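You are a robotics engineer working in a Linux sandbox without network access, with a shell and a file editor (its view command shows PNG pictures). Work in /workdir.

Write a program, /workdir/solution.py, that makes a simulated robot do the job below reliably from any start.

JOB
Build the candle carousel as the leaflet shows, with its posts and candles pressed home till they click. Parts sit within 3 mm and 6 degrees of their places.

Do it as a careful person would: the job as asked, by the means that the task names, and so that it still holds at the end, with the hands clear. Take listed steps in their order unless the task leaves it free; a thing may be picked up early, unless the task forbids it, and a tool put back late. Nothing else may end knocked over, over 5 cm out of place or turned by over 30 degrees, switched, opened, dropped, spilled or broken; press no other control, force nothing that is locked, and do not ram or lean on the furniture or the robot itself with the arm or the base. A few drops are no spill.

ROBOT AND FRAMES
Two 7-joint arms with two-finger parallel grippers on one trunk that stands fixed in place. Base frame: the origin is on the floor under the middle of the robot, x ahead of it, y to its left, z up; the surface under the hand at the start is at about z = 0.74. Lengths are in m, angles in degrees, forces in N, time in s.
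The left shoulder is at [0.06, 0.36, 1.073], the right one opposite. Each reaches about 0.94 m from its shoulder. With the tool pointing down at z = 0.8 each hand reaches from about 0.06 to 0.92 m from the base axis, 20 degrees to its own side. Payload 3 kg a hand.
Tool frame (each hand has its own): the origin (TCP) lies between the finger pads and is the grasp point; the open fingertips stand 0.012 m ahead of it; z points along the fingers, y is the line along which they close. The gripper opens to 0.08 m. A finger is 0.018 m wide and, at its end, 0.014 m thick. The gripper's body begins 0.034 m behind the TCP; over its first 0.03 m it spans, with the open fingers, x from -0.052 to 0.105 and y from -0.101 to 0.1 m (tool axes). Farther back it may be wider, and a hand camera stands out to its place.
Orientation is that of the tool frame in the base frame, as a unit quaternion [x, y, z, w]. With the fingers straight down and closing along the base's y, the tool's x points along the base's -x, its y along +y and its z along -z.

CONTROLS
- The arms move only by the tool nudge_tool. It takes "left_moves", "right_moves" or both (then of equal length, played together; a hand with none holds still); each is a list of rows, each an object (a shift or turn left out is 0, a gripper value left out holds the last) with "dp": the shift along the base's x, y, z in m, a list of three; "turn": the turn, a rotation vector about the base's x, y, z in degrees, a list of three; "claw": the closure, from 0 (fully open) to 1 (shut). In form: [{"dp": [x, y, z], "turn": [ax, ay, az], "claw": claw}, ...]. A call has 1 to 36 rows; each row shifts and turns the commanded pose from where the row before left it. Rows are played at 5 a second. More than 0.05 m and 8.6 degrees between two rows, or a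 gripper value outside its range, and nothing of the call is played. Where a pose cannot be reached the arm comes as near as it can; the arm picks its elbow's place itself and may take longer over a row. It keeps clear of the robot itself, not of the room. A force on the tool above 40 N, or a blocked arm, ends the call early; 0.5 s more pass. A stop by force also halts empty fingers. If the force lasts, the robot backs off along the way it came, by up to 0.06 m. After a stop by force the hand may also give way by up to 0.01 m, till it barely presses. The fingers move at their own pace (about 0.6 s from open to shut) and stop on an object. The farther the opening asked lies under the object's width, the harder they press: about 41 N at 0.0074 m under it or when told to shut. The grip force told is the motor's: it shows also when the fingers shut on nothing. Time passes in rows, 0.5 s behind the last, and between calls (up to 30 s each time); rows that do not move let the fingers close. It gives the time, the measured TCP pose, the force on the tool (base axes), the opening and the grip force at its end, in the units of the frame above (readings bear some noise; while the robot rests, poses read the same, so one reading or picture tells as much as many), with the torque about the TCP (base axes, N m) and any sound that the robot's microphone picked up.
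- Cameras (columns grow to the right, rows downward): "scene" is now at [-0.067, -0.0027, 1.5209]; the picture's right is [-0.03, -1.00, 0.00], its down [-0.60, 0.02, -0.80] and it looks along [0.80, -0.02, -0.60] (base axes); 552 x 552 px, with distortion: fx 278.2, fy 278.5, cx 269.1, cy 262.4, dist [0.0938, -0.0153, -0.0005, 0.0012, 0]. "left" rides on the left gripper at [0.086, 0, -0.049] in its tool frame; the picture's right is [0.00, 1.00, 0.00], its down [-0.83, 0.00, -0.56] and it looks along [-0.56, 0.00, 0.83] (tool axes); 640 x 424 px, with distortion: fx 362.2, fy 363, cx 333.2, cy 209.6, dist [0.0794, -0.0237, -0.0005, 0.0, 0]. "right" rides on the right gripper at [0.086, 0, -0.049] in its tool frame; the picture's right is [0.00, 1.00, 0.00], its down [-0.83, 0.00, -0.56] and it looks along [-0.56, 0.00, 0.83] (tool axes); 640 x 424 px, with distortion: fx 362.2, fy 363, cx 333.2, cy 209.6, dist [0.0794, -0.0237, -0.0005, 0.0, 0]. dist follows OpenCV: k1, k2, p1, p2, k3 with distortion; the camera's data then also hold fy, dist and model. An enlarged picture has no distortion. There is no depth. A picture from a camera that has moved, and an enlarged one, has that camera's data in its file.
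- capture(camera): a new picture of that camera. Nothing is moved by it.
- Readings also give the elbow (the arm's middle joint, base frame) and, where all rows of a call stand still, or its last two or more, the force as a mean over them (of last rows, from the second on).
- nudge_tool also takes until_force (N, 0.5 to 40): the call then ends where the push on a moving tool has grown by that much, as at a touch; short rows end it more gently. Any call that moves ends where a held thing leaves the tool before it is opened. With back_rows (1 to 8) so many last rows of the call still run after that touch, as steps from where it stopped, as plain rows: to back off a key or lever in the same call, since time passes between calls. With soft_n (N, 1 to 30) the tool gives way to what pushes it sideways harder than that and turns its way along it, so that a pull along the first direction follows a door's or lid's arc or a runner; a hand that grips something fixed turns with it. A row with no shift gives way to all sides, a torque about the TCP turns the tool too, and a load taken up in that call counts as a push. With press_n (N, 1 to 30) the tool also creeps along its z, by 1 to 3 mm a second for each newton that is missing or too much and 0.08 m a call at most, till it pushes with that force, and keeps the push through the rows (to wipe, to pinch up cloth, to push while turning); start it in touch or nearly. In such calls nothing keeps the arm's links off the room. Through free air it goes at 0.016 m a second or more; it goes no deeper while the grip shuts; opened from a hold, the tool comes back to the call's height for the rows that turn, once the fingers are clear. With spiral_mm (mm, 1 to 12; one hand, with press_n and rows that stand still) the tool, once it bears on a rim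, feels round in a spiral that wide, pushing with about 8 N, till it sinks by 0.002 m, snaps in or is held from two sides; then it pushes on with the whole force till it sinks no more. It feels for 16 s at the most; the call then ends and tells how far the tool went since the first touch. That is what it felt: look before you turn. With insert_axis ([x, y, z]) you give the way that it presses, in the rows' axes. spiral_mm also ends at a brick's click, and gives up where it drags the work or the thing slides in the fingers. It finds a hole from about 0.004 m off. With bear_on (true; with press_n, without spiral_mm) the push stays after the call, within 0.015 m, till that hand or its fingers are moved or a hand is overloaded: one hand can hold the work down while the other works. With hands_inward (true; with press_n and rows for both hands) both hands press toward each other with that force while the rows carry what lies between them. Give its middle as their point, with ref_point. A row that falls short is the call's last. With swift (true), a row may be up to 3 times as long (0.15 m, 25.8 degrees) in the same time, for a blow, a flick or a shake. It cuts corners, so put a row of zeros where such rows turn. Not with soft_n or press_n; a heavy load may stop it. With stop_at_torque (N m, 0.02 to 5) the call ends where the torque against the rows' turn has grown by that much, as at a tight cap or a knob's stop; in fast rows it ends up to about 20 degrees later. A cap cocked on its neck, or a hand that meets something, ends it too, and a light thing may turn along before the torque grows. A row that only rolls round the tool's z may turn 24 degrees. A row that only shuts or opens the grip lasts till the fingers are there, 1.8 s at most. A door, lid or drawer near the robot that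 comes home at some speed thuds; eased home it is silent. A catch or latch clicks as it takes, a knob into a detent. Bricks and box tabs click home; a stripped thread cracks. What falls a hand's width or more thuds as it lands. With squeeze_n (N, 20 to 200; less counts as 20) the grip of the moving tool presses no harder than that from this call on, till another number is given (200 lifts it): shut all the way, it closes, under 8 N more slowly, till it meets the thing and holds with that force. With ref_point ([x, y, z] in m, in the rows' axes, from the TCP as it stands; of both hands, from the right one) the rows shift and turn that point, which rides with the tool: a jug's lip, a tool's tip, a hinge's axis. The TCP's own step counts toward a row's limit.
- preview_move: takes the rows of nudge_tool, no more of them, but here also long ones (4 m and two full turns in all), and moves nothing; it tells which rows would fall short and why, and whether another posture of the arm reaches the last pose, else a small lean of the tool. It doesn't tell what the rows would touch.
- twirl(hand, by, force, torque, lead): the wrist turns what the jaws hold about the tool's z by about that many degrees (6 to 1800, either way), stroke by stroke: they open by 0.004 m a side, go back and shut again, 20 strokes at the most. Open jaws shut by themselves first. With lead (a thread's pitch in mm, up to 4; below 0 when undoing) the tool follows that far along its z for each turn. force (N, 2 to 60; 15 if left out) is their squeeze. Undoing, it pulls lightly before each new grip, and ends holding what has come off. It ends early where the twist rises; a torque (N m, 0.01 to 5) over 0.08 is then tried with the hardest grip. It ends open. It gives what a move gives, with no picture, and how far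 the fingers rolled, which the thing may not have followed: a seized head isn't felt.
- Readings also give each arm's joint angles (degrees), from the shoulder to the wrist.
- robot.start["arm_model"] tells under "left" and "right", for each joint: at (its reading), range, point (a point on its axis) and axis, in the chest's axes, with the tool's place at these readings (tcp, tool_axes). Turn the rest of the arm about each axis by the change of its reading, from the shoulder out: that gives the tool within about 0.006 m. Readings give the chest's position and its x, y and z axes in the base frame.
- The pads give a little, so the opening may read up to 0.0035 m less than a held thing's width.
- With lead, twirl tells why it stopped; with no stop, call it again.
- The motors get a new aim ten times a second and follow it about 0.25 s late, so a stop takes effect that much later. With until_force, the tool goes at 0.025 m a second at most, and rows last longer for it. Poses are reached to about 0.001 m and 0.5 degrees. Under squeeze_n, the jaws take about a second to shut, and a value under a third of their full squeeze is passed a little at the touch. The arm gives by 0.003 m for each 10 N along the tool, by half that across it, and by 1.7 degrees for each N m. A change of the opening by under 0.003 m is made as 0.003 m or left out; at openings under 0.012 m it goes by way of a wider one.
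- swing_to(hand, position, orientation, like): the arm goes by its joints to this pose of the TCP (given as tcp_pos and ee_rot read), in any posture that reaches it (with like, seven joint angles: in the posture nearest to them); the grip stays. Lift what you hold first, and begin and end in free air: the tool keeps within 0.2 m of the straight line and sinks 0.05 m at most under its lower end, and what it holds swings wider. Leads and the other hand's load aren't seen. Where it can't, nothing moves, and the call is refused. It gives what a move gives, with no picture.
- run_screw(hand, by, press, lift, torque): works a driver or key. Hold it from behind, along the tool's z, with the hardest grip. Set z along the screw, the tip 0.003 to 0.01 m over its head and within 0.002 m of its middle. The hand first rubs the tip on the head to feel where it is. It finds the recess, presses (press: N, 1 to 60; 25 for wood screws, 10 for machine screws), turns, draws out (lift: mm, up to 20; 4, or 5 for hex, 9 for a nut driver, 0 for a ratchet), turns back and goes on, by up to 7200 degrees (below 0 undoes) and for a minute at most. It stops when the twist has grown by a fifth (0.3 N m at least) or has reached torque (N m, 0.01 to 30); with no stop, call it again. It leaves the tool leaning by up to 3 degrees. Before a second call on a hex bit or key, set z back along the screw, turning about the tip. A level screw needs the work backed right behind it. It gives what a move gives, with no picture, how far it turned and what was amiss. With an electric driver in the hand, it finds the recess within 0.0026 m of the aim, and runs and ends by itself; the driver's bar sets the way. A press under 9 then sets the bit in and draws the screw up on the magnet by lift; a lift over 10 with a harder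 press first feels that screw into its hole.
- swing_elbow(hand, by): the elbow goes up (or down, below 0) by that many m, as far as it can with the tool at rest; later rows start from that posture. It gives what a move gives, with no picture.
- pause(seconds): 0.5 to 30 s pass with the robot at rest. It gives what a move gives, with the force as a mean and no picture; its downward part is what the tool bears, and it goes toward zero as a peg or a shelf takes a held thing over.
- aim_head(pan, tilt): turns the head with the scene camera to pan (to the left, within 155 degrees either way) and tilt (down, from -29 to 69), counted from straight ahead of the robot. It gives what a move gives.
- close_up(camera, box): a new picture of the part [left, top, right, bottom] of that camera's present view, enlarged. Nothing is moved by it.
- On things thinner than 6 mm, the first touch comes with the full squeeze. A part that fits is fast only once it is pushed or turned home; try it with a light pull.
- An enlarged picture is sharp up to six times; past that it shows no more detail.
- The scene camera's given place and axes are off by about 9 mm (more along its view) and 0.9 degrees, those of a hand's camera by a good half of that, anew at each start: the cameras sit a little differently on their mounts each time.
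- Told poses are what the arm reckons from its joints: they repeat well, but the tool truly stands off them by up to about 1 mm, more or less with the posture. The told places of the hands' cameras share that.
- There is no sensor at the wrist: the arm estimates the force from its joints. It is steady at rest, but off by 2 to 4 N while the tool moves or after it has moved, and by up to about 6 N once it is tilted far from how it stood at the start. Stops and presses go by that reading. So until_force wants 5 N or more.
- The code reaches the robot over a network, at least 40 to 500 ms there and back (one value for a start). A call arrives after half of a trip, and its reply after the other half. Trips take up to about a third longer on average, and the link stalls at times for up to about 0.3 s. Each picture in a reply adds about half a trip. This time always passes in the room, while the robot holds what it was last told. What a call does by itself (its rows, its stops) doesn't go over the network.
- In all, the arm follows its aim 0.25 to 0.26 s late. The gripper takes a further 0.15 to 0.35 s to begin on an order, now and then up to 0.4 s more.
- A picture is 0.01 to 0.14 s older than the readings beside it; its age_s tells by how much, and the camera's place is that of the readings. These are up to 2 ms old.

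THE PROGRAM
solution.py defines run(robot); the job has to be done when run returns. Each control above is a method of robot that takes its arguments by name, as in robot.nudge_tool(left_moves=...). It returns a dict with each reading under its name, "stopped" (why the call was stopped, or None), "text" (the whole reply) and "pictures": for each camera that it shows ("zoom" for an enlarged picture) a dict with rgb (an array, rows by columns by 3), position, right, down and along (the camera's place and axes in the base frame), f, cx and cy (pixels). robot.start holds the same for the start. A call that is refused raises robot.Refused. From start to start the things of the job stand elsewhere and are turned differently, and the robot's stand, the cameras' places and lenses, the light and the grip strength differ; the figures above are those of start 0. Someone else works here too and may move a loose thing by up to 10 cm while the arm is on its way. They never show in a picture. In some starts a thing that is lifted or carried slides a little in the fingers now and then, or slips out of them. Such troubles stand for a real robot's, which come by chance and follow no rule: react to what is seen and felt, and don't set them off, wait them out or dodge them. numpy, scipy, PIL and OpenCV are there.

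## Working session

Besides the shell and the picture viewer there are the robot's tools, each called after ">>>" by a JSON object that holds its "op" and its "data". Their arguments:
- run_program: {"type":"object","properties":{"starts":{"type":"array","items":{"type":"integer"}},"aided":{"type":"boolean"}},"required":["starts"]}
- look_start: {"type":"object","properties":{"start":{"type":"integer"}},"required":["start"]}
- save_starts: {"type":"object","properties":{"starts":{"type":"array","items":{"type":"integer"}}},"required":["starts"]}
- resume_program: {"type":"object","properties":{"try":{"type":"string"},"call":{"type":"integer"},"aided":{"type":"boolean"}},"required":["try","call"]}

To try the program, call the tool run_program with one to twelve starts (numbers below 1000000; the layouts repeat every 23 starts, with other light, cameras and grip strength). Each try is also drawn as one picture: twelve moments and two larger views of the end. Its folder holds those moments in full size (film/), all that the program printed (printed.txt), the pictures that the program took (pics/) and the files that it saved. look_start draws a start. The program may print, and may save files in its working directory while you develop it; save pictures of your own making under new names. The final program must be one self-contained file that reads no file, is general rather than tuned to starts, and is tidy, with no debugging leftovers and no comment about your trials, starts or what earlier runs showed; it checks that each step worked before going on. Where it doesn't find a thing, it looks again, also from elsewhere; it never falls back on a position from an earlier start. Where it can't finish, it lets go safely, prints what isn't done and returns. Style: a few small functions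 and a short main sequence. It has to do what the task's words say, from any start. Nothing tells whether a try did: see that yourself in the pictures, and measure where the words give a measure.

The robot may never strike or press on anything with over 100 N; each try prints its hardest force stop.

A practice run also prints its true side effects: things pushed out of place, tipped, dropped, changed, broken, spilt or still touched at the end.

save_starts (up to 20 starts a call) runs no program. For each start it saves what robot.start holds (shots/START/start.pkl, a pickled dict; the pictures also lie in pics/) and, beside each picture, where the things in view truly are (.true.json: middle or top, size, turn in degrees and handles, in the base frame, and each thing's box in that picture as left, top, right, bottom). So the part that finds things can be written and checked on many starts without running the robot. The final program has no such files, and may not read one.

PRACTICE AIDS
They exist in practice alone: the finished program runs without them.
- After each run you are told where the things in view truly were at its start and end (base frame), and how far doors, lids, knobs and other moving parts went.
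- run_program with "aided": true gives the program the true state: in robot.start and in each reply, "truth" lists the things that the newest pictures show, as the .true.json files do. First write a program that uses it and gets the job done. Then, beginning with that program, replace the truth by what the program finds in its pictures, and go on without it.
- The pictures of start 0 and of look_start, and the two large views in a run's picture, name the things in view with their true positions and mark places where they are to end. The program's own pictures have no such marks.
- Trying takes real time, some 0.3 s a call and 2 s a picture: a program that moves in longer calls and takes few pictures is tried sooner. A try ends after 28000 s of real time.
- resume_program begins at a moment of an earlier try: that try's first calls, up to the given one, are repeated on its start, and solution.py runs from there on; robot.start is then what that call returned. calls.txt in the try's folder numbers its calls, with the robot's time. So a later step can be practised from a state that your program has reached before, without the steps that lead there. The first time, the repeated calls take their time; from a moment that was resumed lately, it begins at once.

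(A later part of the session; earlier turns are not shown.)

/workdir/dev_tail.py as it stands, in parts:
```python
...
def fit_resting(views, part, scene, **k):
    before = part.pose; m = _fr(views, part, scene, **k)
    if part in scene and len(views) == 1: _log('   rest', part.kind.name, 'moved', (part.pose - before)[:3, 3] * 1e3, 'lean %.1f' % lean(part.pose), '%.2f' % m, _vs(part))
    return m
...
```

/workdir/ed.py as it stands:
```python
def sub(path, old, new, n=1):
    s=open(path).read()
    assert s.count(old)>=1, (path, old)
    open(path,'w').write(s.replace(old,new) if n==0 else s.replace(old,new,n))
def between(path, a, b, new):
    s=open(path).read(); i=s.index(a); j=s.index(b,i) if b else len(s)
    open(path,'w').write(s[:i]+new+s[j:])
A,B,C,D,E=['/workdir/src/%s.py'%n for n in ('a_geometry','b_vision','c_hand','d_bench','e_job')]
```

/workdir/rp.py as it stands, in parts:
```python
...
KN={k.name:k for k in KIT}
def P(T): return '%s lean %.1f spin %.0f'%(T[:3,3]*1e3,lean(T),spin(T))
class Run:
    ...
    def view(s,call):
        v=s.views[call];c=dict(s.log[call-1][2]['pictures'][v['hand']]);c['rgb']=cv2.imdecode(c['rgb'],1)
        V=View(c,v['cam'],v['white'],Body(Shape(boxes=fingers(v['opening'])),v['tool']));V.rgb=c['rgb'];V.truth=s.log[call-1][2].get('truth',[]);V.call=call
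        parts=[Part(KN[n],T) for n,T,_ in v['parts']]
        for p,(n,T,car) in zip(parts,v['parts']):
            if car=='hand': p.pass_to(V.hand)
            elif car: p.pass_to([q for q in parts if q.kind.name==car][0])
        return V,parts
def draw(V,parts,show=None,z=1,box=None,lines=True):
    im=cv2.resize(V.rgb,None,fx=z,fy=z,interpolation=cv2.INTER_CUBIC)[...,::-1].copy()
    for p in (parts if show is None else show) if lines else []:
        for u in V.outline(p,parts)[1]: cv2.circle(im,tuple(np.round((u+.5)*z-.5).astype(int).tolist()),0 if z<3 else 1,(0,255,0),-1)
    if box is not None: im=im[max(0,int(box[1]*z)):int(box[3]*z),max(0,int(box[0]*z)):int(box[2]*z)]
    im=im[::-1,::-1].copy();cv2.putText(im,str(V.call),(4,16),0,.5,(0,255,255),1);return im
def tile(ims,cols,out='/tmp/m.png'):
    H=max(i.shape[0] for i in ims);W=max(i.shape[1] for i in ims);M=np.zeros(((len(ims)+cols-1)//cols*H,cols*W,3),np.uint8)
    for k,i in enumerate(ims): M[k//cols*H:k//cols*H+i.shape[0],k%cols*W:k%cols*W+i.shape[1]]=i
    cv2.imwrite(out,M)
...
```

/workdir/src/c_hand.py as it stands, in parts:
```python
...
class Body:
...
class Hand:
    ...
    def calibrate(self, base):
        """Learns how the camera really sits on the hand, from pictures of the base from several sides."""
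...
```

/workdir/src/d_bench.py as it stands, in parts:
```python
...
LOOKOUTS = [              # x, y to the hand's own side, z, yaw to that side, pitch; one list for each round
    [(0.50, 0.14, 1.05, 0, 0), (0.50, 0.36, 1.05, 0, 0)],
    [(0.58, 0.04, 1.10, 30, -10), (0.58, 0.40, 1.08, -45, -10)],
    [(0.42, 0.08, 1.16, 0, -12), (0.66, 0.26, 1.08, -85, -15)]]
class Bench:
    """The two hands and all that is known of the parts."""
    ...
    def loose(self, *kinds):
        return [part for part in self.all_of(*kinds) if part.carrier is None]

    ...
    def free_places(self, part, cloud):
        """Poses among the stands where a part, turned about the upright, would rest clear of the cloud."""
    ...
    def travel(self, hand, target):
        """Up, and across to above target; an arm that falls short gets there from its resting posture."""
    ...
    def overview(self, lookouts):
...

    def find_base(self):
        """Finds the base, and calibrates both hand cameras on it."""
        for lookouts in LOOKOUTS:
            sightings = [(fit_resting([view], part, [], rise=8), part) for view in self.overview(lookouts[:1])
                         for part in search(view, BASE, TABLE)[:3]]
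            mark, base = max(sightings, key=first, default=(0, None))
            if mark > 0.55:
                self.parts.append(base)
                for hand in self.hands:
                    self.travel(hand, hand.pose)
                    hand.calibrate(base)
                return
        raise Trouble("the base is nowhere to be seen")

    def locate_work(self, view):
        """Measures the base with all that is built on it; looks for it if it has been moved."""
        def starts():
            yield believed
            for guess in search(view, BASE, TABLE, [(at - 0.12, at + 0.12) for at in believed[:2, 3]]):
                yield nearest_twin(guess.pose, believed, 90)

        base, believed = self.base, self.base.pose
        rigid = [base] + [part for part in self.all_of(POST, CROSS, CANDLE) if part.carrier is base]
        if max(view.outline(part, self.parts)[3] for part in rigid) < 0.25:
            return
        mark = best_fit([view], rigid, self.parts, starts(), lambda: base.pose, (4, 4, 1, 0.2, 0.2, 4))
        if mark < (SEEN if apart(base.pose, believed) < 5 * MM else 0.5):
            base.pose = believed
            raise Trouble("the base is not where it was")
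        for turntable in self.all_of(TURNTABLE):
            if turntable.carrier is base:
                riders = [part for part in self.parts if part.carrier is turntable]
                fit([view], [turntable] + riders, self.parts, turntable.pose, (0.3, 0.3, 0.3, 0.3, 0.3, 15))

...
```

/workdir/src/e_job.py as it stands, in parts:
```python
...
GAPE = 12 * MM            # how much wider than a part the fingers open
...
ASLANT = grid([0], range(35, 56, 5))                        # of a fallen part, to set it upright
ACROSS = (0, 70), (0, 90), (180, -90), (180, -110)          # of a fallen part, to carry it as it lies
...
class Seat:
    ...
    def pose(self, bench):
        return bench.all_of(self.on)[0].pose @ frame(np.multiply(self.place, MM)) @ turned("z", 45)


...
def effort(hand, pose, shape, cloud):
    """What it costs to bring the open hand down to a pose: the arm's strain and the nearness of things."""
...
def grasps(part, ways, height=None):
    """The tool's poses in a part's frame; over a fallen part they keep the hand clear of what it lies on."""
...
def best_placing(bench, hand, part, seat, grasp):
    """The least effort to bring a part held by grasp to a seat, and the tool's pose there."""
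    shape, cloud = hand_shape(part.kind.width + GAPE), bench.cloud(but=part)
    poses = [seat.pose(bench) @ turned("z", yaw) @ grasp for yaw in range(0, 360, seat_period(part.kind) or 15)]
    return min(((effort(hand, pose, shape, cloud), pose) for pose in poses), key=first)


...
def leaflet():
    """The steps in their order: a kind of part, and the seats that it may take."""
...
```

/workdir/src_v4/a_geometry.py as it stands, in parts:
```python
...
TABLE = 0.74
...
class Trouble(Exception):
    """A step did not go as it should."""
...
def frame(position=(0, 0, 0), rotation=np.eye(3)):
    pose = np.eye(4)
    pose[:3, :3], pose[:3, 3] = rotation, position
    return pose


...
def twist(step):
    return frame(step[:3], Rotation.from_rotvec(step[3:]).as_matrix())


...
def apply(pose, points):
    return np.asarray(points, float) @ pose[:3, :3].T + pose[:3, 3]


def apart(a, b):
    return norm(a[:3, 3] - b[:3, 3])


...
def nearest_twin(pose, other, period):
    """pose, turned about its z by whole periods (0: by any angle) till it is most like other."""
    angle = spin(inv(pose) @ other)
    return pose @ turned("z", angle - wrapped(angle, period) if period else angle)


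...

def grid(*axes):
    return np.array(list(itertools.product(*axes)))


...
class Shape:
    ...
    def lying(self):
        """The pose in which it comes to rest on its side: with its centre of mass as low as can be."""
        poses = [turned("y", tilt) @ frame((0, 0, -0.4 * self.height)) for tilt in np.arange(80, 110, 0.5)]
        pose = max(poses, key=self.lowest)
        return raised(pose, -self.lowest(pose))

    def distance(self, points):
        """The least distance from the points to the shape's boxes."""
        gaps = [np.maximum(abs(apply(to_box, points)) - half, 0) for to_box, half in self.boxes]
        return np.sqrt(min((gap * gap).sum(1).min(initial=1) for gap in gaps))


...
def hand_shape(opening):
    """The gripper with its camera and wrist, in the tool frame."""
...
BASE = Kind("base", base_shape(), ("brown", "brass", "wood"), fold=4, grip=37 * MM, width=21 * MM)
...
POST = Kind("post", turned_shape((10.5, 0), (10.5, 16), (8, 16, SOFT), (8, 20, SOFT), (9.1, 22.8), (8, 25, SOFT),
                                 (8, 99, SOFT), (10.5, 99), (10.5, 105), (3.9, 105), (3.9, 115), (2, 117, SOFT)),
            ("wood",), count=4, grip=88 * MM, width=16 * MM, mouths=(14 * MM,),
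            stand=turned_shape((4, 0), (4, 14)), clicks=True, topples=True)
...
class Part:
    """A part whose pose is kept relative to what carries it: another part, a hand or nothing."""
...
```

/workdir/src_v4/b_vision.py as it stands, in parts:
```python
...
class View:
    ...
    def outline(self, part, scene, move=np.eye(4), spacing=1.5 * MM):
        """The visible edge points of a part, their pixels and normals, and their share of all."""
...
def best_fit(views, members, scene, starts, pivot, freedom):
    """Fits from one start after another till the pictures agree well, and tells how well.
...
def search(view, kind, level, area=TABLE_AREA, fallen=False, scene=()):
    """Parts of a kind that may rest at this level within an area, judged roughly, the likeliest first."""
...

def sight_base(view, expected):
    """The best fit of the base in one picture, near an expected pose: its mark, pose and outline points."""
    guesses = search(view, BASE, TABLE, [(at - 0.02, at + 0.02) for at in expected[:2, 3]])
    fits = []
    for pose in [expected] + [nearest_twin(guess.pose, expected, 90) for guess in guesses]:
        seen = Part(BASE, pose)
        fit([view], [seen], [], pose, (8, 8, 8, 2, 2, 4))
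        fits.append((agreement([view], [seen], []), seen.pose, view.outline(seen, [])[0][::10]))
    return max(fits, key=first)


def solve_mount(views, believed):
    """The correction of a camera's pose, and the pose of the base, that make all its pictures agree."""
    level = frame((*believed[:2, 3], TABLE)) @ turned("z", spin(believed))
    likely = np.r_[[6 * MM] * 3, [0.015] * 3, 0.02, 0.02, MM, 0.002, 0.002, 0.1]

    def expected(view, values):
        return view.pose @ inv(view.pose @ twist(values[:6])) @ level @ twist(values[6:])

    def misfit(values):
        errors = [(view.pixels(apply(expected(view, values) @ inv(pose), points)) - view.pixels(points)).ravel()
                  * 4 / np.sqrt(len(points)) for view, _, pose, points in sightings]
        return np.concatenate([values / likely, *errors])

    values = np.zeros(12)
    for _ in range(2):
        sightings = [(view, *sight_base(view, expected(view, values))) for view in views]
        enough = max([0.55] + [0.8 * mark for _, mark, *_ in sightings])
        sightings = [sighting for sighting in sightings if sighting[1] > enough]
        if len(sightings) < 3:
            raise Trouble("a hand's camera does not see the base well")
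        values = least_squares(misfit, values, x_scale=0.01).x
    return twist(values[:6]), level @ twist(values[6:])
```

```bash
cd /workdir; cat > /tmp/e4.py <<'EOF'
from ed import *
between(B,'def sight_base','def solve_mount','''def sight_base(view, expected):
    """The best fit of the base in one picture, near an expected pose: its mark, pose and outline points."""
    def starts():
        yield expected
        for rise in 0, -0.012, 0.012, -0.024, 0.024:
            for guess in search(view, BASE, TABLE + rise, square(expected, 0.02))[:2]:
                yield nearest_twin(guess.pose, expected, 90)

    seen = Part(BASE, expected)
    mark = best_fit([view], [seen], [], starts(), lambda: seen.pose, (8, 8, 8, 2, 2, 4))
    return mark, seen.pose, view.outline(seen, [])[0][::10]


''')
between(B,'    values = np.zeros(12)\n','    return twist(values[:6])','''    values = np.zeros(12)
    for _ in range(3):
        sightings = [(view, *sight_base(view, expected(view, values))) for view in views]
        enough = max([0.55] + [0.8 * mark for _, mark, *_ in sightings])
        sightings = [sighting for sighting in sightings if sighting[1] > enough]
        values = least_squares(misfit, values, x_scale=0.01).x
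    if len(sightings) < 3:
        raise Trouble("a hand's camera does not see the base well")
''')
sub(A,'''def grid(*axes):''','''def square(pose, reach):
    """The spans along x and y that lie within reach of a pose."""
    return [(at - reach, at + reach) for at in pose[:2, 3]]


def grid(*axes):''')
sub(D,'search(view, BASE, TABLE, [(at - 0.12, at + 0.12) for at in believed[:2, 3]])','search(view, BASE, TABLE, square(believed, 0.12))')
between(D,'    def find_base','    def locate_work','''    def find_base(self):
        """Finds the base, and calibrates both hand cameras on it."""
        for lookouts in LOOKOUTS:
            sightings = [(fit_resting([view], part, [], rise=8), part) for view in self.overview(lookouts[:1])
                         for part in search(view, BASE, TABLE)[:3]]
            mark, base = max(sightings, key=first, default=(0, None))
            if mark > 0.5:
                self.parts = [base]
                with suppress(Trouble):
                    for hand in self.hands:
                        self.travel(hand, hand.pose)
                        hand.calibrate(base)
                    return
        raise Trouble("the cameras do not make out the base")

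''')
EOF
PYTHONPATH=/workdir python /tmp/e4.py; cat > t_mount.py <<'EOF'
"""calibration from logged views with large made-up mounting errors"""
import rp
from rp import *
rng=np.random.default_rng(int(sys.argv[1]))
for name in sys.argv[2:]:
    R=Run(name)
    calls=[int(l.split()[0]) for l in open(R.dir+'/log.txt') if 'calibrate' in l][:2]
    for hand,(lo,hi) in zip(('left','right'),zip([0]+calls,calls)):
        cs=[c for c in R.views if lo<c<=hi and R.views[c]['hand']==hand and R.views[c]['parts']]
        views=[R.view(c)[0] for c in cs]; believed=R.view(cs[0])[1][0].pose
        t=time.time(); corr,base=solve_mount(views,believed); true=[v.pose@corr for v in views]
        out='%s %s %s %.0fs:'%(name,hand,corr[:3,3]*1e3,time.time()-t)
        for z in (-0.022,0.022):
            err=twist(np.r_[rng.normal(0,.005,2),z,rng.normal(0,.01,3)])
            for v,p in zip(views,true): v.pose=p@inv(err)
            try:
                c,b=solve_mount(views,frame((*rng.normal(0,.007,2),0))@base); d=inv(err)@c
                out+='  %s %.2f'%(d[:3,3]*1e3,np.degrees(Rotation.from_matrix(d[:3,:3]).magnitude()))
            except Trouble: out+='  FAIL'
        print(out,flush=True)
EOF
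(python t_mount.py 1 031_start80 031_start69 031_start70 031_start71 031_start72 > /tmp/o1 & python t_mount.py 2 031_start73 031_start75 031_start76 031_start77 031_start78 > /tmp/o2; wait); cat /tmp/o1 /tmp/o2
```

```text
031_start80 left [  4.2   4.  -12.2] 7s:  [-0.  -0.1  0. ] 0.02  [ 0.  -0.  -0.1] 0.01
031_start69 left [-1.   3.1 11.4] 4s:  [-0.  -0.1  0.1] 0.01  [-0.1 -0.3 -0.1] 0.07
031_start69 right [1.5 2.2 3.2] 1s:  [-0.  -0.2  0.1] 0.04  [ 0.   0.3 -0.1] 0.06
031_start70 left [1.6 2.7 4. ] 3s:  [-0.   0.1  0. ] 0.02  [-0.   0.1 -0. ] 0.02
031_start70 right [ 4.9 -2.2  3.3] 1s:  [ 0.  -0.   0.1] 0.00  [ 0.1  0.  -0. ] 0.02
031_start71 left [-4.1  1.2 -6.9] 5s:  [-0.2  0.1  0.1] 0.04  [ 0.   0.1 -0.1] 0.02
031_start71 right [4.2 2.6 1.1] 4s:  [0.  0.  0.1] 0.01  [ 0.1  0.1 -0. ] 0.02
031_start72 left [ 1.4  3.4 -3.6] 1s:  [0.1 0.  0.1] 0.03  [ 0.1  0.4 -0.1] 0.06
031_start72 right [ 0.3 -2.2  6.2] 1s:  [ 0.  -0.2  0.1] 0.03  [-0.1 -0.1 -0.1] 0.03
031_start73 left [ 0.3 -2.7 -8.3] 2s:  [-0.1 -0.   0.1] 0.02  [ 0.  -0.1 -0.1] 0.02
031_start73 right [-5.   0.6  1.3] 3s:  [-0.2 -0.2  0.1] 0.04  [-0.2 -0.1 -0.1] 0.04
031_start75 left [5.  1.7 2.5] 3s:  [0.1 0.1 0.1] 0.02  [-0.1  0.1 -0. ] 0.01
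031_start75 right [-2.2 -1.6 -3.3] 1s:  [0.  0.1 0. ] 0.02  [-0.1  0.  -0.1] 0.01
031_start76 left [-3.5 -0.9  1.9] 1s:  [-0.2 -0.   0.1] 0.03  [-0.1  0.1 -0.1] 0.03
031_start76 right [-4.3  1.4 -6.1] 3s:  [-0.1  0.1  0.1] 0.02  [-0.2 -0.1 -0.1] 0.04
031_start77 left [0.2 1.  0.7] 2s:  [ 0.  -0.   0.1] 0.01  [-0.  0. -0.] 0.00
031_start77 right [-5.4 -0.2 -2.2] 4s:  [-0.   0.1  0. ] 0.01  [-0.   0.1 -0. ] 0.01
031_start78 left [ 2.4 -5.   1.9] 7s:  [-0.  -0.   0.1] 0.01  [-0. -0. -0.] 0.01
031_start78 right [-6.8 -1.8  2.2] 4s:  [-0.1 -0.1  0.1] 0.02  [ 0.1 -0.1 -0.1] 0.02
```

```bash
cd /workdir; python ev.py 031_start74 031_start73 031_start79 | cut -c1-200
```

```text
== 031_start74
186 ** FELL wooden snowman [ 0.6 3.5 -152.9] now [609. 97. 795.] tilt 6
186 ** MOVED wooden fir [ 6. 48. -19.] now [577. 104. 778.] tilt 106
186 ** MOVED wooden fir [ 8. 51. -20.] now [631. 93. 777.] tilt 115
187 ** MOVED wooden fir [-8. 5. -5.] now [569. 109. 773.] tilt 112
187 ** MOVED wooden fir [ 0. -1. 0.] now [631. 92. 777.] tilt 106
188 TROUBLE in measure_held the snowman slipped out
219 ** MOVED wooden fir [-1. 0. 0.] now [568. 109. 773.] tilt 117
219 TROUBLE in fetch the fingers met something on their way to the snowman
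220 ** MOVED wooden fir [ 8. -1. 0.] now [639. 91. 777.] tilt 106
279 ** MOVED wooden fir [ 0. -2. -2.] now [639. 89. 775.] tilt 116
280 ** MOVED wooden fir [-2. -1. 1.] now [637. 88. 776.] tilt 110
281 ** FELL carousel base [ 0.4 -0. -79.9] now [601. 64. 758.] tilt 0
281 ** MOVED wooden fir [0. 0. 0.] now [568. 109. 773.] tilt 112
281 ** MOVED wooden fir [ 2. -1. 4.] now [639. 87. 780.] tilt 100
289 ** MOVED wooden fir [ 16. 12. -10.] now [655. 99. 770.] tilt 100
289 inserted False [-0.4 -0.8 6.7] lean 0.2 spin 0
290 ** FELL carousel base [ 1. 0.1 -71.3] now [601. 64. 758.] tilt 0
297 ** FELL carousel base [ -1.6 0.4 -20.6] now [601. 64. 758.] tilt 0
300 ** SLID wooden snowman [ 0.8 -0.1 -0.1] tilt 6->3 z 810 w 22.7
308 ** MOVED wooden fir [ 0. -1. 0.] now [568. 108. 773.] tilt 115
309 ** MOVED wooden fir [ 0. 0. -2.] now [568. 108. 771.] tilt 111
312 TROUBLE in confirm the snowman did not stay on its seat
397 ** FELL carousel base [ -0.2 -0.1 -81.5] now [601. 64. 758.] tilt 0
401 ** SLID wooden snowman [ 0. -0. 0.2] tilt 6->9 z 810 w 22.7
414 inserted False [ 0.4 -0.1 6.6] lean 0.2 spin -0
415 ** FELL carousel base [ 0.5 -0.1 -72.8] now [601. 64. 758.] tilt 0
433 ** SLID wooden snowman [-0.6 0.5 0. ] tilt 9->6 z 795 w 22.7
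434 ** MOVED wooden fir [-2. -3. 1.] now [566. 105. 772.] tilt 104
435 ** MOVED wooden fir [0. 0. 1.] now [566. 105. 773.] tilt 98
437 TROUBLE in confirm the snowman did not stay on its seat
466 ** MOVED wooden fir [0. 0. 0.] now [566. 105. 773.] tilt 93
468 ** FELL carousel base [ 0.2 0.5 -79.8] now [600. 65. 758.] tilt 0
469 ** SLID wooden snowman [ 0.1 0.2 -0.6] tilt 6->9 z 876 w 22.7
485 inserted False [ 0.3 -0.9 6.7] lean 0.1 spin 0
486 ** FELL carousel base [ 0.6 1. -75.9] now [600. 65. 758.] tilt 0
486 ** MOVED wooden fir [ 0. -1. 0.] now [566. 104. 773.] tilt 88
505 ** FELL wooden snowman [-4.1 -1. -1.1] now [594. 94. 795.] tilt 6
505 ** MOVED wooden fir [-4. 0. 0.] now [562. 104. 773.] tilt 90
505 ** MOVED wooden fir [-3. 0. 0.] now [652. 99. 770.] tilt 100
508 TROUBLE in confirm the snowman did not stay on its seat
564 ** MOVED wooden fir [ 1. 1. -1.] now [563. 105. 772.] tilt 96
566 ** FELL carousel base [ -0. 0.9 -82.5] now [597. 65. 758.] tilt 0
566 ** MOVED wooden fir [0. 0. 1.] now [563. 105. 773.] tilt 93
583 inserted False [ 0.8 -0.8 6.3] lean 0.3 spin -0
584 ** FELL carousel base [ 1.1 1.9 -77.9] now [597. 65. 758.] tilt 0
584 ** MOVED wooden fir [0. 0. 0.] now [563. 105. 773.] tilt 90
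602 ** SLID wooden snowman [-1.6 0.2 0.1] tilt 6->16 z 796 w 22.3
602 ** MOVED wooden fir [-1. 0. 1.] now [562. 105. 774.] tilt 87
603 ** FELL wooden snowman [ 3.1 -4. -0.9] now [597. 93. 795.] tilt 6
606 TROUBLE in confirm the snowman did not stay on its seat
692 ** MOVED wooden fir [ 1. 0. -1.] now [563. 105. 773.] tilt 91
694 ** FELL carousel base [ 0.9 -0.5 -103.9] now [598. 65. 758.] tilt 0
694 ** MOVED wooden fir [0. 0. 1.] now [563. 105. 774.] tilt 87
711 inserted False [-0.2 -0.4 5.9] lean 0.4 spin -0
712 ** FELL carousel base [ 0.4 -0.4 -78.7] now [598. 65. 758.] tilt 0
712 ** MOVED wooden fir [-1. -1. 1.] now [562. 104. 775.] tilt 82
729 ** MOVED wooden fir [0. 0. 1.] now [562. 104. 776.] tilt 79
730 ** MOVED wooden fir [ 0. 0. -2.] now [562. 104. 774.] tilt 87
732 ** MOVED wooden fir [-2. 0. 1.] now [560. 104. 775.] tilt 83
734 TROUBLE in confirm the snowman did not stay on its seat
767 ** MOVED wooden fir [ 0. 0. -2.] now [560. 104. 773.] tilt 97
769 ** FELL carousel base [ -0.2 -0.1 -82. ] now [596. 66. 758.] tilt 0
784 aligned False tool [602.4 97.9 810.3] lean 167.4 spin 64
784 inserted False [-0.6 -2.2 16. ] lean 0.3 spin -0
802 ** MOVED wooden fir [0. 0. 2.] now [560. 104. 775.] tilt 94
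803 ** MOVED wooden fir [ 0. 1. -1.] now [560. 105. 774.] tilt 86
804 ** MOVED wooden fir [-3. 1. 0.] now [649. 100. 770.] tilt 100
873 ** MOVED wooden fir [-1. 0. -1.] now [559. 105. 773.] tilt 89
877 ** MOVED wooden fir [ 0. 0. -1.] now [559. 105. 772.] tilt 92
877 inserted False [-1.5 0.5 21.2] lean 0.5 spin -0
887 ** SLID turned post [ 1.1 -1. 0.5] tilt 0->3 z 833 w 15.8
887 inserted False [-7.1 0.2 13.4] lean 2.0 spin 0
900 ** SLID turned post [-0.8 -0. -0. ] tilt 3->0 z 959 w 15.8
907 ** MOVED wooden fir [ 0. 1. -1.] now [559. 106. 771.] tilt 96
908 ** SLID turned post [ 2. 0.4 -0.3] tilt 0->4 z 833 w 15.8
908 ** MOVED wooden fir [0. 0. 0.] now [559. 106. 771.] tilt 99
908 inserted False [-2.3 -4. 14.1] lean 1.2 spin 0
909 ** MOVED wooden fir [1. 0. 1.] now [560. 106. 772.] tilt 96
920 ** MOVED wooden fir [-1. 0. -2.] now [559. 106. 770.] tilt 100
921 inserted False [-3.6 -2.9 14.4] lean 1.0 spin 0
921 TROUBLE in put the post does not go onto its seat
926 ** FELL turned post [-47.7 56.8 -58.2] now [724. 372. 757.] tilt 90
927 ** MOVED turned post [4. 5. 0.] now [728. 377. 757.] tilt 90
966 ** MOVED wooden fir [1. 0. 1.] now [560. 106. 771.] tilt 97
966 aligned False tool [545.9 111.8 871.4] lean 179.4 spin -29
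966 inserted False [-1.2 1.4 24.1] lean 0.6 spin 0
975 ** MOVED wooden fir [0. 0. 1.] now [560. 106. 772.] tilt 94
978 ** SLID turned post [2.3 0.4 0.7] tilt 0->3 z 838 w 15.8
978 ** MOVED wooden fir [-1. 0. -1.] now [559. 106. 771.] tilt 97
979 ** SLID turned post [ 1.8 0.4 -2.4] tilt 3->7 z 833 w 15.8
979 inserted False [-0.1 -0.4 11.1] lean 0.8 spin -0
993 ** SLID turned post [-0.3 -0.8 -0.5] tilt 7->0 z 958 w 15.8
996 ** MOVED wooden fir [1. 0. 1.] now [560. 106. 772.] tilt 94
996 aligned False tool [544.9 111.5 868.8] lean 173.7 spin -148
996 inserted False [-0.6 -0.8 23.8] lean 0.2 spin 0
1006 ** SLID turned post [ 1.9 0.3 -0.7] tilt 0->3 z 834 w 15.8
1006 ** MOVED wooden fir [ 0. -2. -2.] now [560. 104. 770.] tilt 102
1006 inserted False [-4.4 -2.4 15.3] lean 1.6 spin 0
1006 TROUBLE in put the post does not go onto its seat
1010 ** FELL turned post [-49.2 51. -57.1] now [727. 306. 758.] tilt 88
1071 ** FELL turned post [ -19.5 70.5 -223.8] now [568. 244. 757.] tilt 90
1071 TROUBLE in inspect the left hand was stopped on its way
1157 ** FELL turned post [-109.4 77. -194.8] now [617. 382. 763.] tilt 83
1157 TROUBLE in inspect the left hand was stopped on its way
1195 ** SLID turned post [ 0.5 0.6 -0.1] tilt 90->45 z 974 w 14.8
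1206 ** SLID turned post [-1.2 -0.1 -0.2] tilt 45->0 z 920 w 14.8
1213 ** MOVED wooden fir [ 5. -9. 0.] now [654. 91. 770.] tilt 100
1219 TROUBLE in plan_move no hand can bring a post to its seat
1240 TROUBLE in plan_move no hand can bring a post to its seat
1288 TROUBLE in plan_move no hand can bring a post to its seat
1362 TROUBLE in plan_move no hand can bring a post to its seat
1386 TROUBLE in plan_move no hand can bring a post to its seat
1434 TROUBLE in plan_move no hand can bring a post to its seat
1508 TROUBLE in plan_move no hand can bring a post to its seat
1532 TROUBLE in plan_move no hand can bring a post to its seat
1580 TROUBLE in plan_move no hand can bring a post to its seat
1588 END cpu 653
== 031_start73
503 ** FELL vane wheel [ 1.8 2.7 -128.9] now [ 689. -201. 769.] tilt 0
503 TROUBLE in put the right hand was stopped on its way
560 END cpu 156
== 031_start79
109 ** MOVED carousel turntable [56. 27. 0.] now [709. 280. 761.] tilt 0
111 TROUBLE in fetch the turntable is not where it was
266 ** SLID turned post [0.8 0.5 5.5] tilt 0->0 z 943 w 16.0
298 ** SLID turned post [0.3 0.9 6.4] tilt 0->0 z 939 w 16.0
548 END cpu 177
```

```bash
cd /workdir; python - <<'EOF'
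from rp import *
R=Run('031_start74')
cs=[c for c in R.views if 186<c<222];print(cs,[c for c in R.views if 1219<c<1245])
l=[c for c in R.views if 1219<c<1245]
tile([draw(*R.view(c)) for c in (cs[1],cs[3],cs[-1],l[1])],2)
EOF
awk '$1>=150 && $1<=222' runs/031_start74/log.txt | grep -v -E "post|candle|spindle|cross|wheel" | sed -e 's/  */ /g' | cut -c1-190;  awk '$1==1240' runs/031_start74/log.txt | sed -e 's/  */ /g' | cut -c1-190
```

```text
[188, 195, 199, 207, 211, 217] [1224, 1228, 1236, 1240]
 151 301.4 work [600.8 64.4 740.2] lean 0.0 spin -0 0.90 vs truth [-0.2 0.4 0.7] tt [-0.4 0.3 23.9] lean 0.1 spin 74 0.94
 151 301.4 rest fir moved [-0.1 0.1 0.1] lean 0.1 0.62 vs truth [-0. 0.5 0.7]
 151 301.4 DONE fir left: 1
 152 301.4 CHOOSE True left fir [723.7 443.4 746.4] lean 0.0 spin 0 | tool [723.6 443.4 778.4] lean 170.0 spin -60 | to [570.4 57.3 802.1] lean 170.0 spin -166 
 158 315.3 rest fir moved [ 0.8 1. -0.2] lean 0.0 0.79 vs truth [-0.6 0.4 0.7]
 161 320.6 fetched [724.4 444.4 746.2] lean 0.0 spin 0 vs truth [0.4 1.4 0.7] w 19.8 local [ 5.7 0.4 30.8] lean 169.9 spin -60
 165 327.0 work [601.2 64.3 740.1] lean 0.0 spin -0 0.95 vs truth [0.2 0.3 0.6] tt [-0.4 0.3 23.9] lean 0.1 spin 74 0.91
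 165 327.0 held [ 5.6 0. 31. ] lean 170.0 spin -60 0.75 w 19.8 vs truth [0.2 0.4 0.1] 0.2s
 168 333.2 work [601.3 64. 740.1] lean 0.0 spin -0 0.94 vs truth [0.3 0. 0.6] tt [-0.5 0.3 23.9] lean 0.0 spin 74 0.85
 168 333.2 held [ 5.7 -0.1 31.1] lean 169.9 spin -60 0.75 w 19.8 vs truth [ 0.7 0.1 -0.5] 0.2s
 168 333.2 aligned True [-0.3 -0. 16.1] lean 0.2 spin -0 | tool [570.5 57.2 817.6] lean 170.1 spin -166
 170 336.5 inserted True [ 0.8 0.3 -1.1] lean 0.2 spin -0
 174 340.1 work [601. 64. 740.1] lean 0.0 spin -0 0.95 vs truth [0. 0. 0.6] tt [ 0. 0.2 23.7] lean 0.1 spin 75 0.89
 174 340.1 rest fir moved [ 0.2 -0.3 0.3] lean 0.0 0.75 vs truth [ 0.3 -0. 0.5]
 174 340.1 DONE fir left: 0
 175 340.1 CHOOSE True left snowman [557.4 393.7 746.1] lean 0.0 spin 0 | tool [557.4 393.7 771.1] lean 170.0 spin 0 | to [609.1 94.1 794.8] lean 170.0 spin -105 
 181 355.2 rest snowman moved [ 0.2 0.4 -0. ] lean 0.0 0.84 vs truth [-0.4 0.1 0.1]
 184 360.4 fetched [557.6 394.1 746.1] lean 0.0 spin -0 vs truth [-0.4 1.1 0.1] w 23.0 local [-4.3 0.5 24.9] lean 170.0 spin -0
 186 366.0 -> stopped in row 15 (left hand): the held thing left the tool; the commanded pose is now the measured one ['heard: thud'] [0.6091, 0.0936, 0.9463] [-1.3, 2.5, -0.7] 0.0
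 188 367.1 TROUBLE in measure_held the snowman slipped out
 188 367.1 TROUBLE in put the snowman slipped out
 188 367.1 TROUBLE in build_in the snowman slipped out
 211 401.2 work [600.5 64. 739.8] lean 0.0 spin -0 0.92 vs truth [-0.5 -0. 0.3] tt [ 0.3 0.2 23.8] lean 0.1 spin 77 0.49
 211 401.2 work [599.9 63.8 739.5] lean 0.1 spin -0 0.84 vs truth [-1.1 -0.2 -0. ] tt [ 0.5 0.3 23.9] lean 0.3 spin 79 0.36
 211 401.2 survey 4 views 7s
 211 401.2 base [599.9 63.8 739.5] lean 0.1 spin -0 0.80 vs truth [-1.1 -0.2 -0. ]
 211 401.2 turntable [600.4 64.1 763.4] lean 0.4 spin 79 0.44 seated
 211 401.2 fir [571.1 54.1 769.6] lean 0.4 spin -102 0.00 seated
 211 401.2 fir [623.8 43.8 769.5] lean 0.4 spin -100 0.00 seated
 211 401.2 snowman [608.9 97.6 767.6] lean 0.1 spin 120 0.70 vs truth [-0.2 0.6 0.6]
 211 401.2 base at [599.9 63.8 739.5] lean 0.1 spin -0
 212 401.2 CHOOSE True right snowman [608.9 97.6 767.6] lean 0.1 spin 120 | tool [608.8 97.6 792.6] lean 179.9 spin 60 | to [606.5 94.7 794.2] lean 179.6 spin 79 
 217 419.8 rest snowman moved [-0. 0.5 0. ] lean 0.0 0.49 vs truth [-0.2 1.1 0.7]
 219 424.6 -> stopped in row 2 (right hand): the force on the tool changed by as much as was asked; the commanded pose now l [] [0.6095, 0.0981, 0.8053] [1.4, -1.5, 2.4] 0.0356
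 219 424.6 TROUBLE in fetch the fingers met something on their way to the snowman
 219 424.6 TROUBLE in build_in the fingers met something on their way to the snowman
1240 2210.8 work [595.1 63.5 740.1] lean 0.1 spin 2 0.90 vs truth [0.1 0.5 0.6]
1240 2210.8 work [594.3 63.6 739.7] lean 0.1 spin 2 0.83 vs truth [-0.7 0.7 0.2]
1240 2210.8 survey 4 views 3s
1240 2210.8 base [594.3 63.6 739.7] lean 0.1 spin 2 0.80 vs truth [-0.7 0.7 0.2]
1240 2210.8 vane wheel [ 672.6 -174.6 745.5] lean 0.3 spin 33 0.93 vs truth [-0.5 0.5 -0.5]
1240 2210.8 cross [640.7 396.4 746.1] lean 0.1 spin 49 0.92 vs truth [-0.3 0.4 0.1]
1240 2210.8 spindle [537.8 227.3 746.4] lean 4.8 spin 2 0.82 vs truth [0.2 0.6 0.2]
1240 2210.8 turntable [594.6 63.3 765.2] lean 7.3 spin 80 0.70 seated
1240 2210.8 post [549. 15.7 759.8] lean 0.1 spin -59 0.74 seated
1240 2210.8 fir [565. 53.6 770.4] lean 7.3 spin -101 0.00 seated
1240 2210.8 post [642.3 18.4 759.7] lean 0.1 spin -13 0.78 seated
1240 2210.8 fir [617.7 43.9 774.8] lean 7.3 spin -99 0.01 seated
1240 2210.8 candle [ 500.1 -136.5 745.4] lean 0.0 spin 0 0.64 vs truth [-0.9 0.5 2.4]
1240 2210.8 candle [ 511.7 -256.1 744.9] lean 0.0 spin 0 0.65 vs truth [-0.4 -0.1 1.9]
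1240 2210.8 candle [ 505.9 -196.2 745.3] lean 0.0 spin 0 0.67 vs truth [-0.1 0.8 2.3]
1240 2210.8 candle [ 517.4 -316. 745.1] lean 0.0 spin 0 0.64 vs truth [-0.6 0. 2.1]
1240 2210.8 snowman [600.1 94.2 768.1] lean 7.3 spin 64 0.59 seated
1240 2210.8 post [639.6 111.7 759.6] lean 0.1 spin -88 0.76 seated
1240 2210.8 post [569.4 416. 756. ] lean 83.0 spin -36 0.80 vs truth [-0.6 -0.1 0.1]
1240 2210.8 base at [594.3 63.6 739.7] lean 0.1 spin 2
1240 2210.8 TROUBLE in plan_move no hand can bring a post to its seat
1240 2210.8 TROUBLE in build_in no hand can bring a post to its seat
```

View /tmp/m.png

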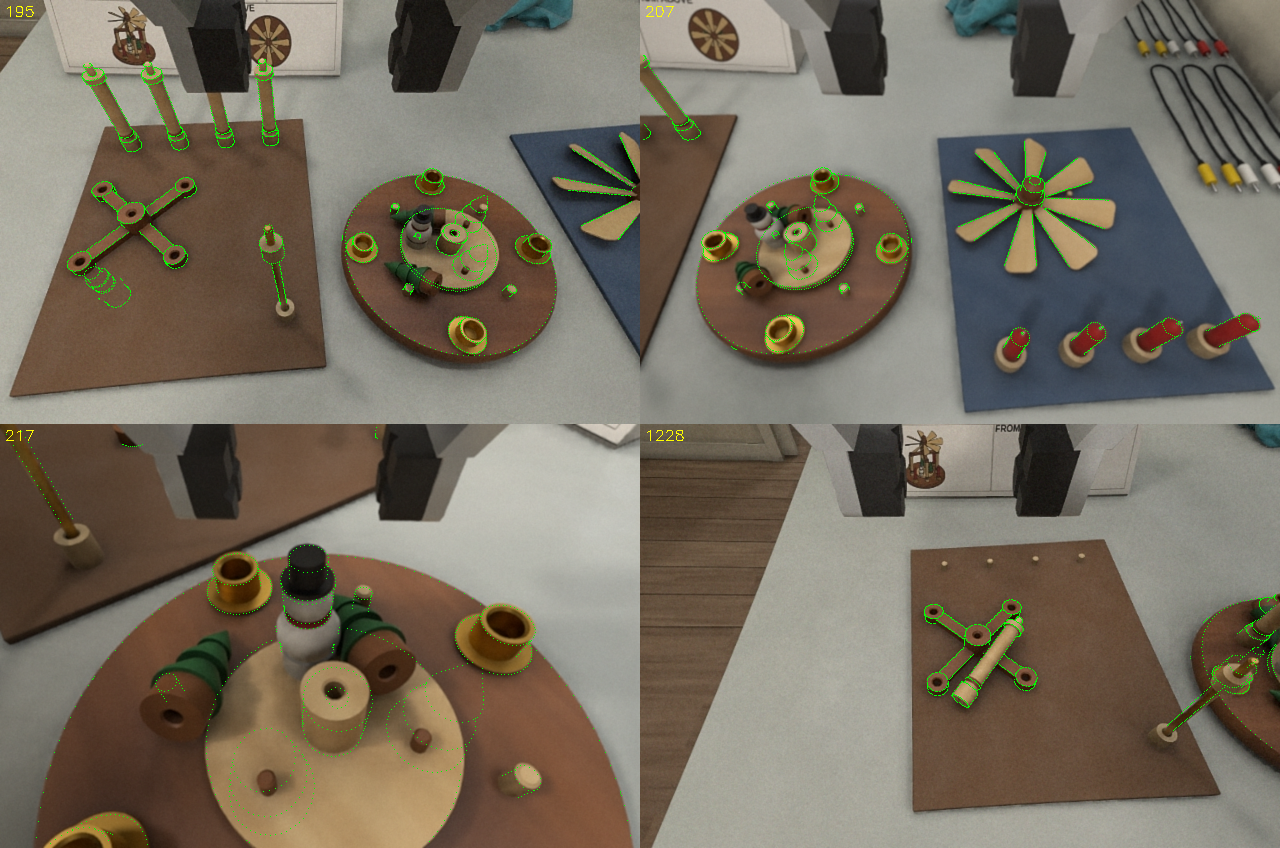

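```bash
cd /workdir; grep -h -E "^ *[0-9]+ +[0-9.]+      (fir|snowman) .*seated" runs/02[4-9]*/log.txt runs/031*/log.txt | awk '{print $3, $(NF-1)}' | sort | awk '{a[$1]=a[$1]" "$2} END{for(k in a) print k, a[k]}' | cut -c1-900; cat > t_state.py <<'EOF'
"""rebuilds a bench from a logged view"""
import rp
from rp import *
class FakeRobot:
    Refused=ZeroDivisionError
    def __init__(s,start): s.start=start
def bench_at(R,call):
    V,parts=R.view(call)
    b=Bench(FakeRobot(R.start)); b.parts=parts
    b.stands=[Body(KN[n].stand,T) for n,T in R.views[call]['stands']]
    if b.stands:
        spots=np.array([s.pose[:2,3] for s in b.stands]); b.area=np.c_[spots.min(0)-0.12,spots.max(0)+0.12]
    return b
EOF
cat > /tmp/t3.py <<'EOF'
from t_state import *
R=Run('031_start74'); b=bench_at(R,[c for c in R.views if c>1240][0])
part=b.loose(POST)[0]; print(P(part.pose))
seats=[s for s in leaflet()[3][1] if all(apart(s.pose(b),p.pose)>.01 for p in b.parts)]
shape, cloud = hand_shape(part.kind.width + GAPE), b.cloud(but=part)
for share in np.arange(0.1,0.95,0.1):
    print('%.1f'%share,[(y,p,['%.1f'%effort(h,part.pose@g,shape,cloud) for h in b.hands], '%.1f'%(1e3*shape.distance(apply(inv(part.pose@g),cloud)))) for y,p,g in grasps(part,ACROSS,share*part.shape.height)])
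print([(int(p),['%.1f'%effort(h,part.pose@g,shape,cloud) for h in b.hands]) for y,p,g in grasps(part,ASLANT)])
laid=Part(POST,POST.shape.lying())
print([(int(p),['%.1f'%best_placing(b,h,part,seats[0],g)[0] for h in b.hands]) for y,p,g in grasps(laid,ASLANT)])
print(len(list(b.free_places(laid,cloud))))
EOF
PYTHONPATH=/workdir:$PYTHONPATH python /tmp/t3.py
```

```text
snowman  0.52 0.53 0.58 0.59 0.59 0.60 0.61 0.62 0.62 0.63 0.65 0.65 0.66 0.67 0.68 0.68 0.68 0.68 0.69 0.69 0.69 0.69 0.70 0.70 0.72 0.72 0.72 0.74 0.74 0.75 0.76 0.76 0.79 0.79 0.81 0.81 0.82 0.82 0.82
fir  0.00 0.00 0.00 0.00 0.00 0.00 0.00 0.00 0.00 0.00 0.00 0.00 0.00 0.00 0.00 0.01 0.01 0.01 0.01 0.01 0.01 0.01 0.01 0.01 0.01 0.01 0.01 0.01 0.01 0.02 0.02 0.02 0.02 0.02 0.02 0.02 0.02 0.02 0.02 0.32 0.38 0.39 0.41 0.42 0.45 0.47 0.49 0.49 0.51 0.51 0.52 0.59 0.59 0.60 0.61 0.62 0.63 0.63 0.66 0.68 0.69 0.70 0.70 0.70 0.70 0.70 0.71 0.71 0.71 0.72 0.72 0.73 0.73 0.73 0.74 0.74 0.74 0.74 0.74 0.74 0.74 0.74 0.74 0.75 0.75 0.75 0.75 0.76 0.76 0.76 0.77 0.77 0.78 0.78 0.78 0.78 0.78 0.79 0.79 0.80 0.81 0.81 0.85 0.85
[569.4 416.  756. ] lean 83.0 spin -36
0.1 [(0, 70, ['inf', 'inf'], '0.0'), (0, 90, ['inf', 'inf'], '0.0'), (180, -90, ['inf', 'inf'], '0.0'), (180, -110, ['inf', 'inf'], '0.0')]
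0.2 [(0, 70, ['inf', 'inf'], '0.0'), (0, 90, ['inf', 'inf'], '0.0'), (180, -90, ['inf', 'inf'], '0.0'), (180, -110, ['inf', 'inf'], '0.0')]
0.3 [(0, 70, ['inf', 'inf'], '0.0'), (0, 90, ['inf', 'inf'], '0.0'), (180, -90, ['inf', 'inf'], '0.0'), (180, -110, ['inf', 'inf'], '0.0')]
0.4 [(0, 70, ['inf', 'inf'], '0.0'), (0, 90, ['inf', 'inf'], '0.0'), (180, -90, ['inf', 'inf'], '0.0'), (180, -110, ['inf', 'inf'], '0.0')]
0.5 [(0, 70, ['inf', 'inf'], '0.0'), (0, 90, ['inf', 'inf'], '0.0'), (180, -90, ['inf', 'inf'], '0.0'), (180, -110, ['inf', 'inf'], '0.0')]
0.6 [(0, 70, ['inf', 'inf'], '0.0'), (0, 90, ['inf', 'inf'], '0.0'), (180, -90, ['inf', 'inf'], '0.0'), (180, -110, ['inf', 'inf'], '0.0')]
0.7 [(0, 70, ['inf', 'inf'], '0.0'), (0, 90, ['inf', 'inf'], '0.0'), (180, -90, ['inf', 'inf'], '0.0'), (180, -110, ['inf', 'inf'], '0.0')]
0.8 [(0, 70, ['inf', 'inf'], '0.0'), (0, 90, ['inf', 'inf'], '0.0'), (180, -90, ['inf', 'inf'], '0.0'), (180, -110, ['inf', 'inf'], '0.0')]
0.9 [(0, 70, ['inf', 'inf'], '0.4'), (0, 90, ['inf', 'inf'], '0.7'), (180, -90, ['inf', 'inf'], '0.7'), (180, -110, ['inf', 'inf'], '0.0')]
[(35, ['inf', 'inf']), (40, ['inf', 'inf']), (45, ['inf', 'inf']), (50, ['inf', 'inf']), (55, ['inf', 'inf'])]
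[(35, ['5.8', '9.8']), (40, ['8.2', '9.5']), (45, ['11.3', '11.8']), (50, ['14.9', '15.0']), (55, ['inf', 'inf'])]
260
```

```bash
cd /workdir && ls && wc -l src/* && cat mk.sh && cat ed.py
```

```text
MR.npy
cal1.py
cal2.py
cal3.py
cal4.py
cal5.py
cal6.py
cal7.py
col.py
dev_seat.py
dev_tail.py
devfit.py
devlib.py
dv.py
ed.py
ev.py
lg.sh
mk.sh
mkres.py
mont.py
p5.npy
p_cal.npy
pics
rp.py
runs
shots
solution.py
src
src_v1
src_v2
src_v3
src_v4
start0
t_cal0.py
t_cal1.py
t_cal2.py
t_det.py
t_fill.py
t_first.py
t_flip.py
t_grey.py
t_held.py
t_ik.py
t_mount.py
t_pl.py
t_plan.py
t_search.py
t_slant.py
t_state.py
t_surv.py
vis.py
  345 src/a_geometry.py
  285 src/b_vision.py
  159 src/c_hand.py
  171 src/d_bench.py
  409 src/e_job.py
 1369 total
#!/bin/bash
cd /workdir; cat src/*.py > solution.py
[ "$1" = dev ] && cat dev_tail.py >> solution.py
[ -n "$2" ] && echo "_DROP.update($2)" >> solution.py
python -m py_compile solution.py && rm -rf __pycache__ && wc -l solution.py
def sub(path, old, new, n=1):
    s=open(path).read()
    assert s.count(old)>=1, (path, old)
    open(path,'w').write(s.replace(old,new) if n==0 else s.replace(old,new,n))
def between(path, a, b, new):
    s=open(path).read(); i=s.index(a); j=s.index(b,i) if b else len(s)
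    open(path,'w').write(s[:i]+new+s[j:])
A,B,C,D,E=['/workdir/src/%s.py'%n for n in ('a_geometry','b_vision','c_hand','d_bench','e_job')]
```

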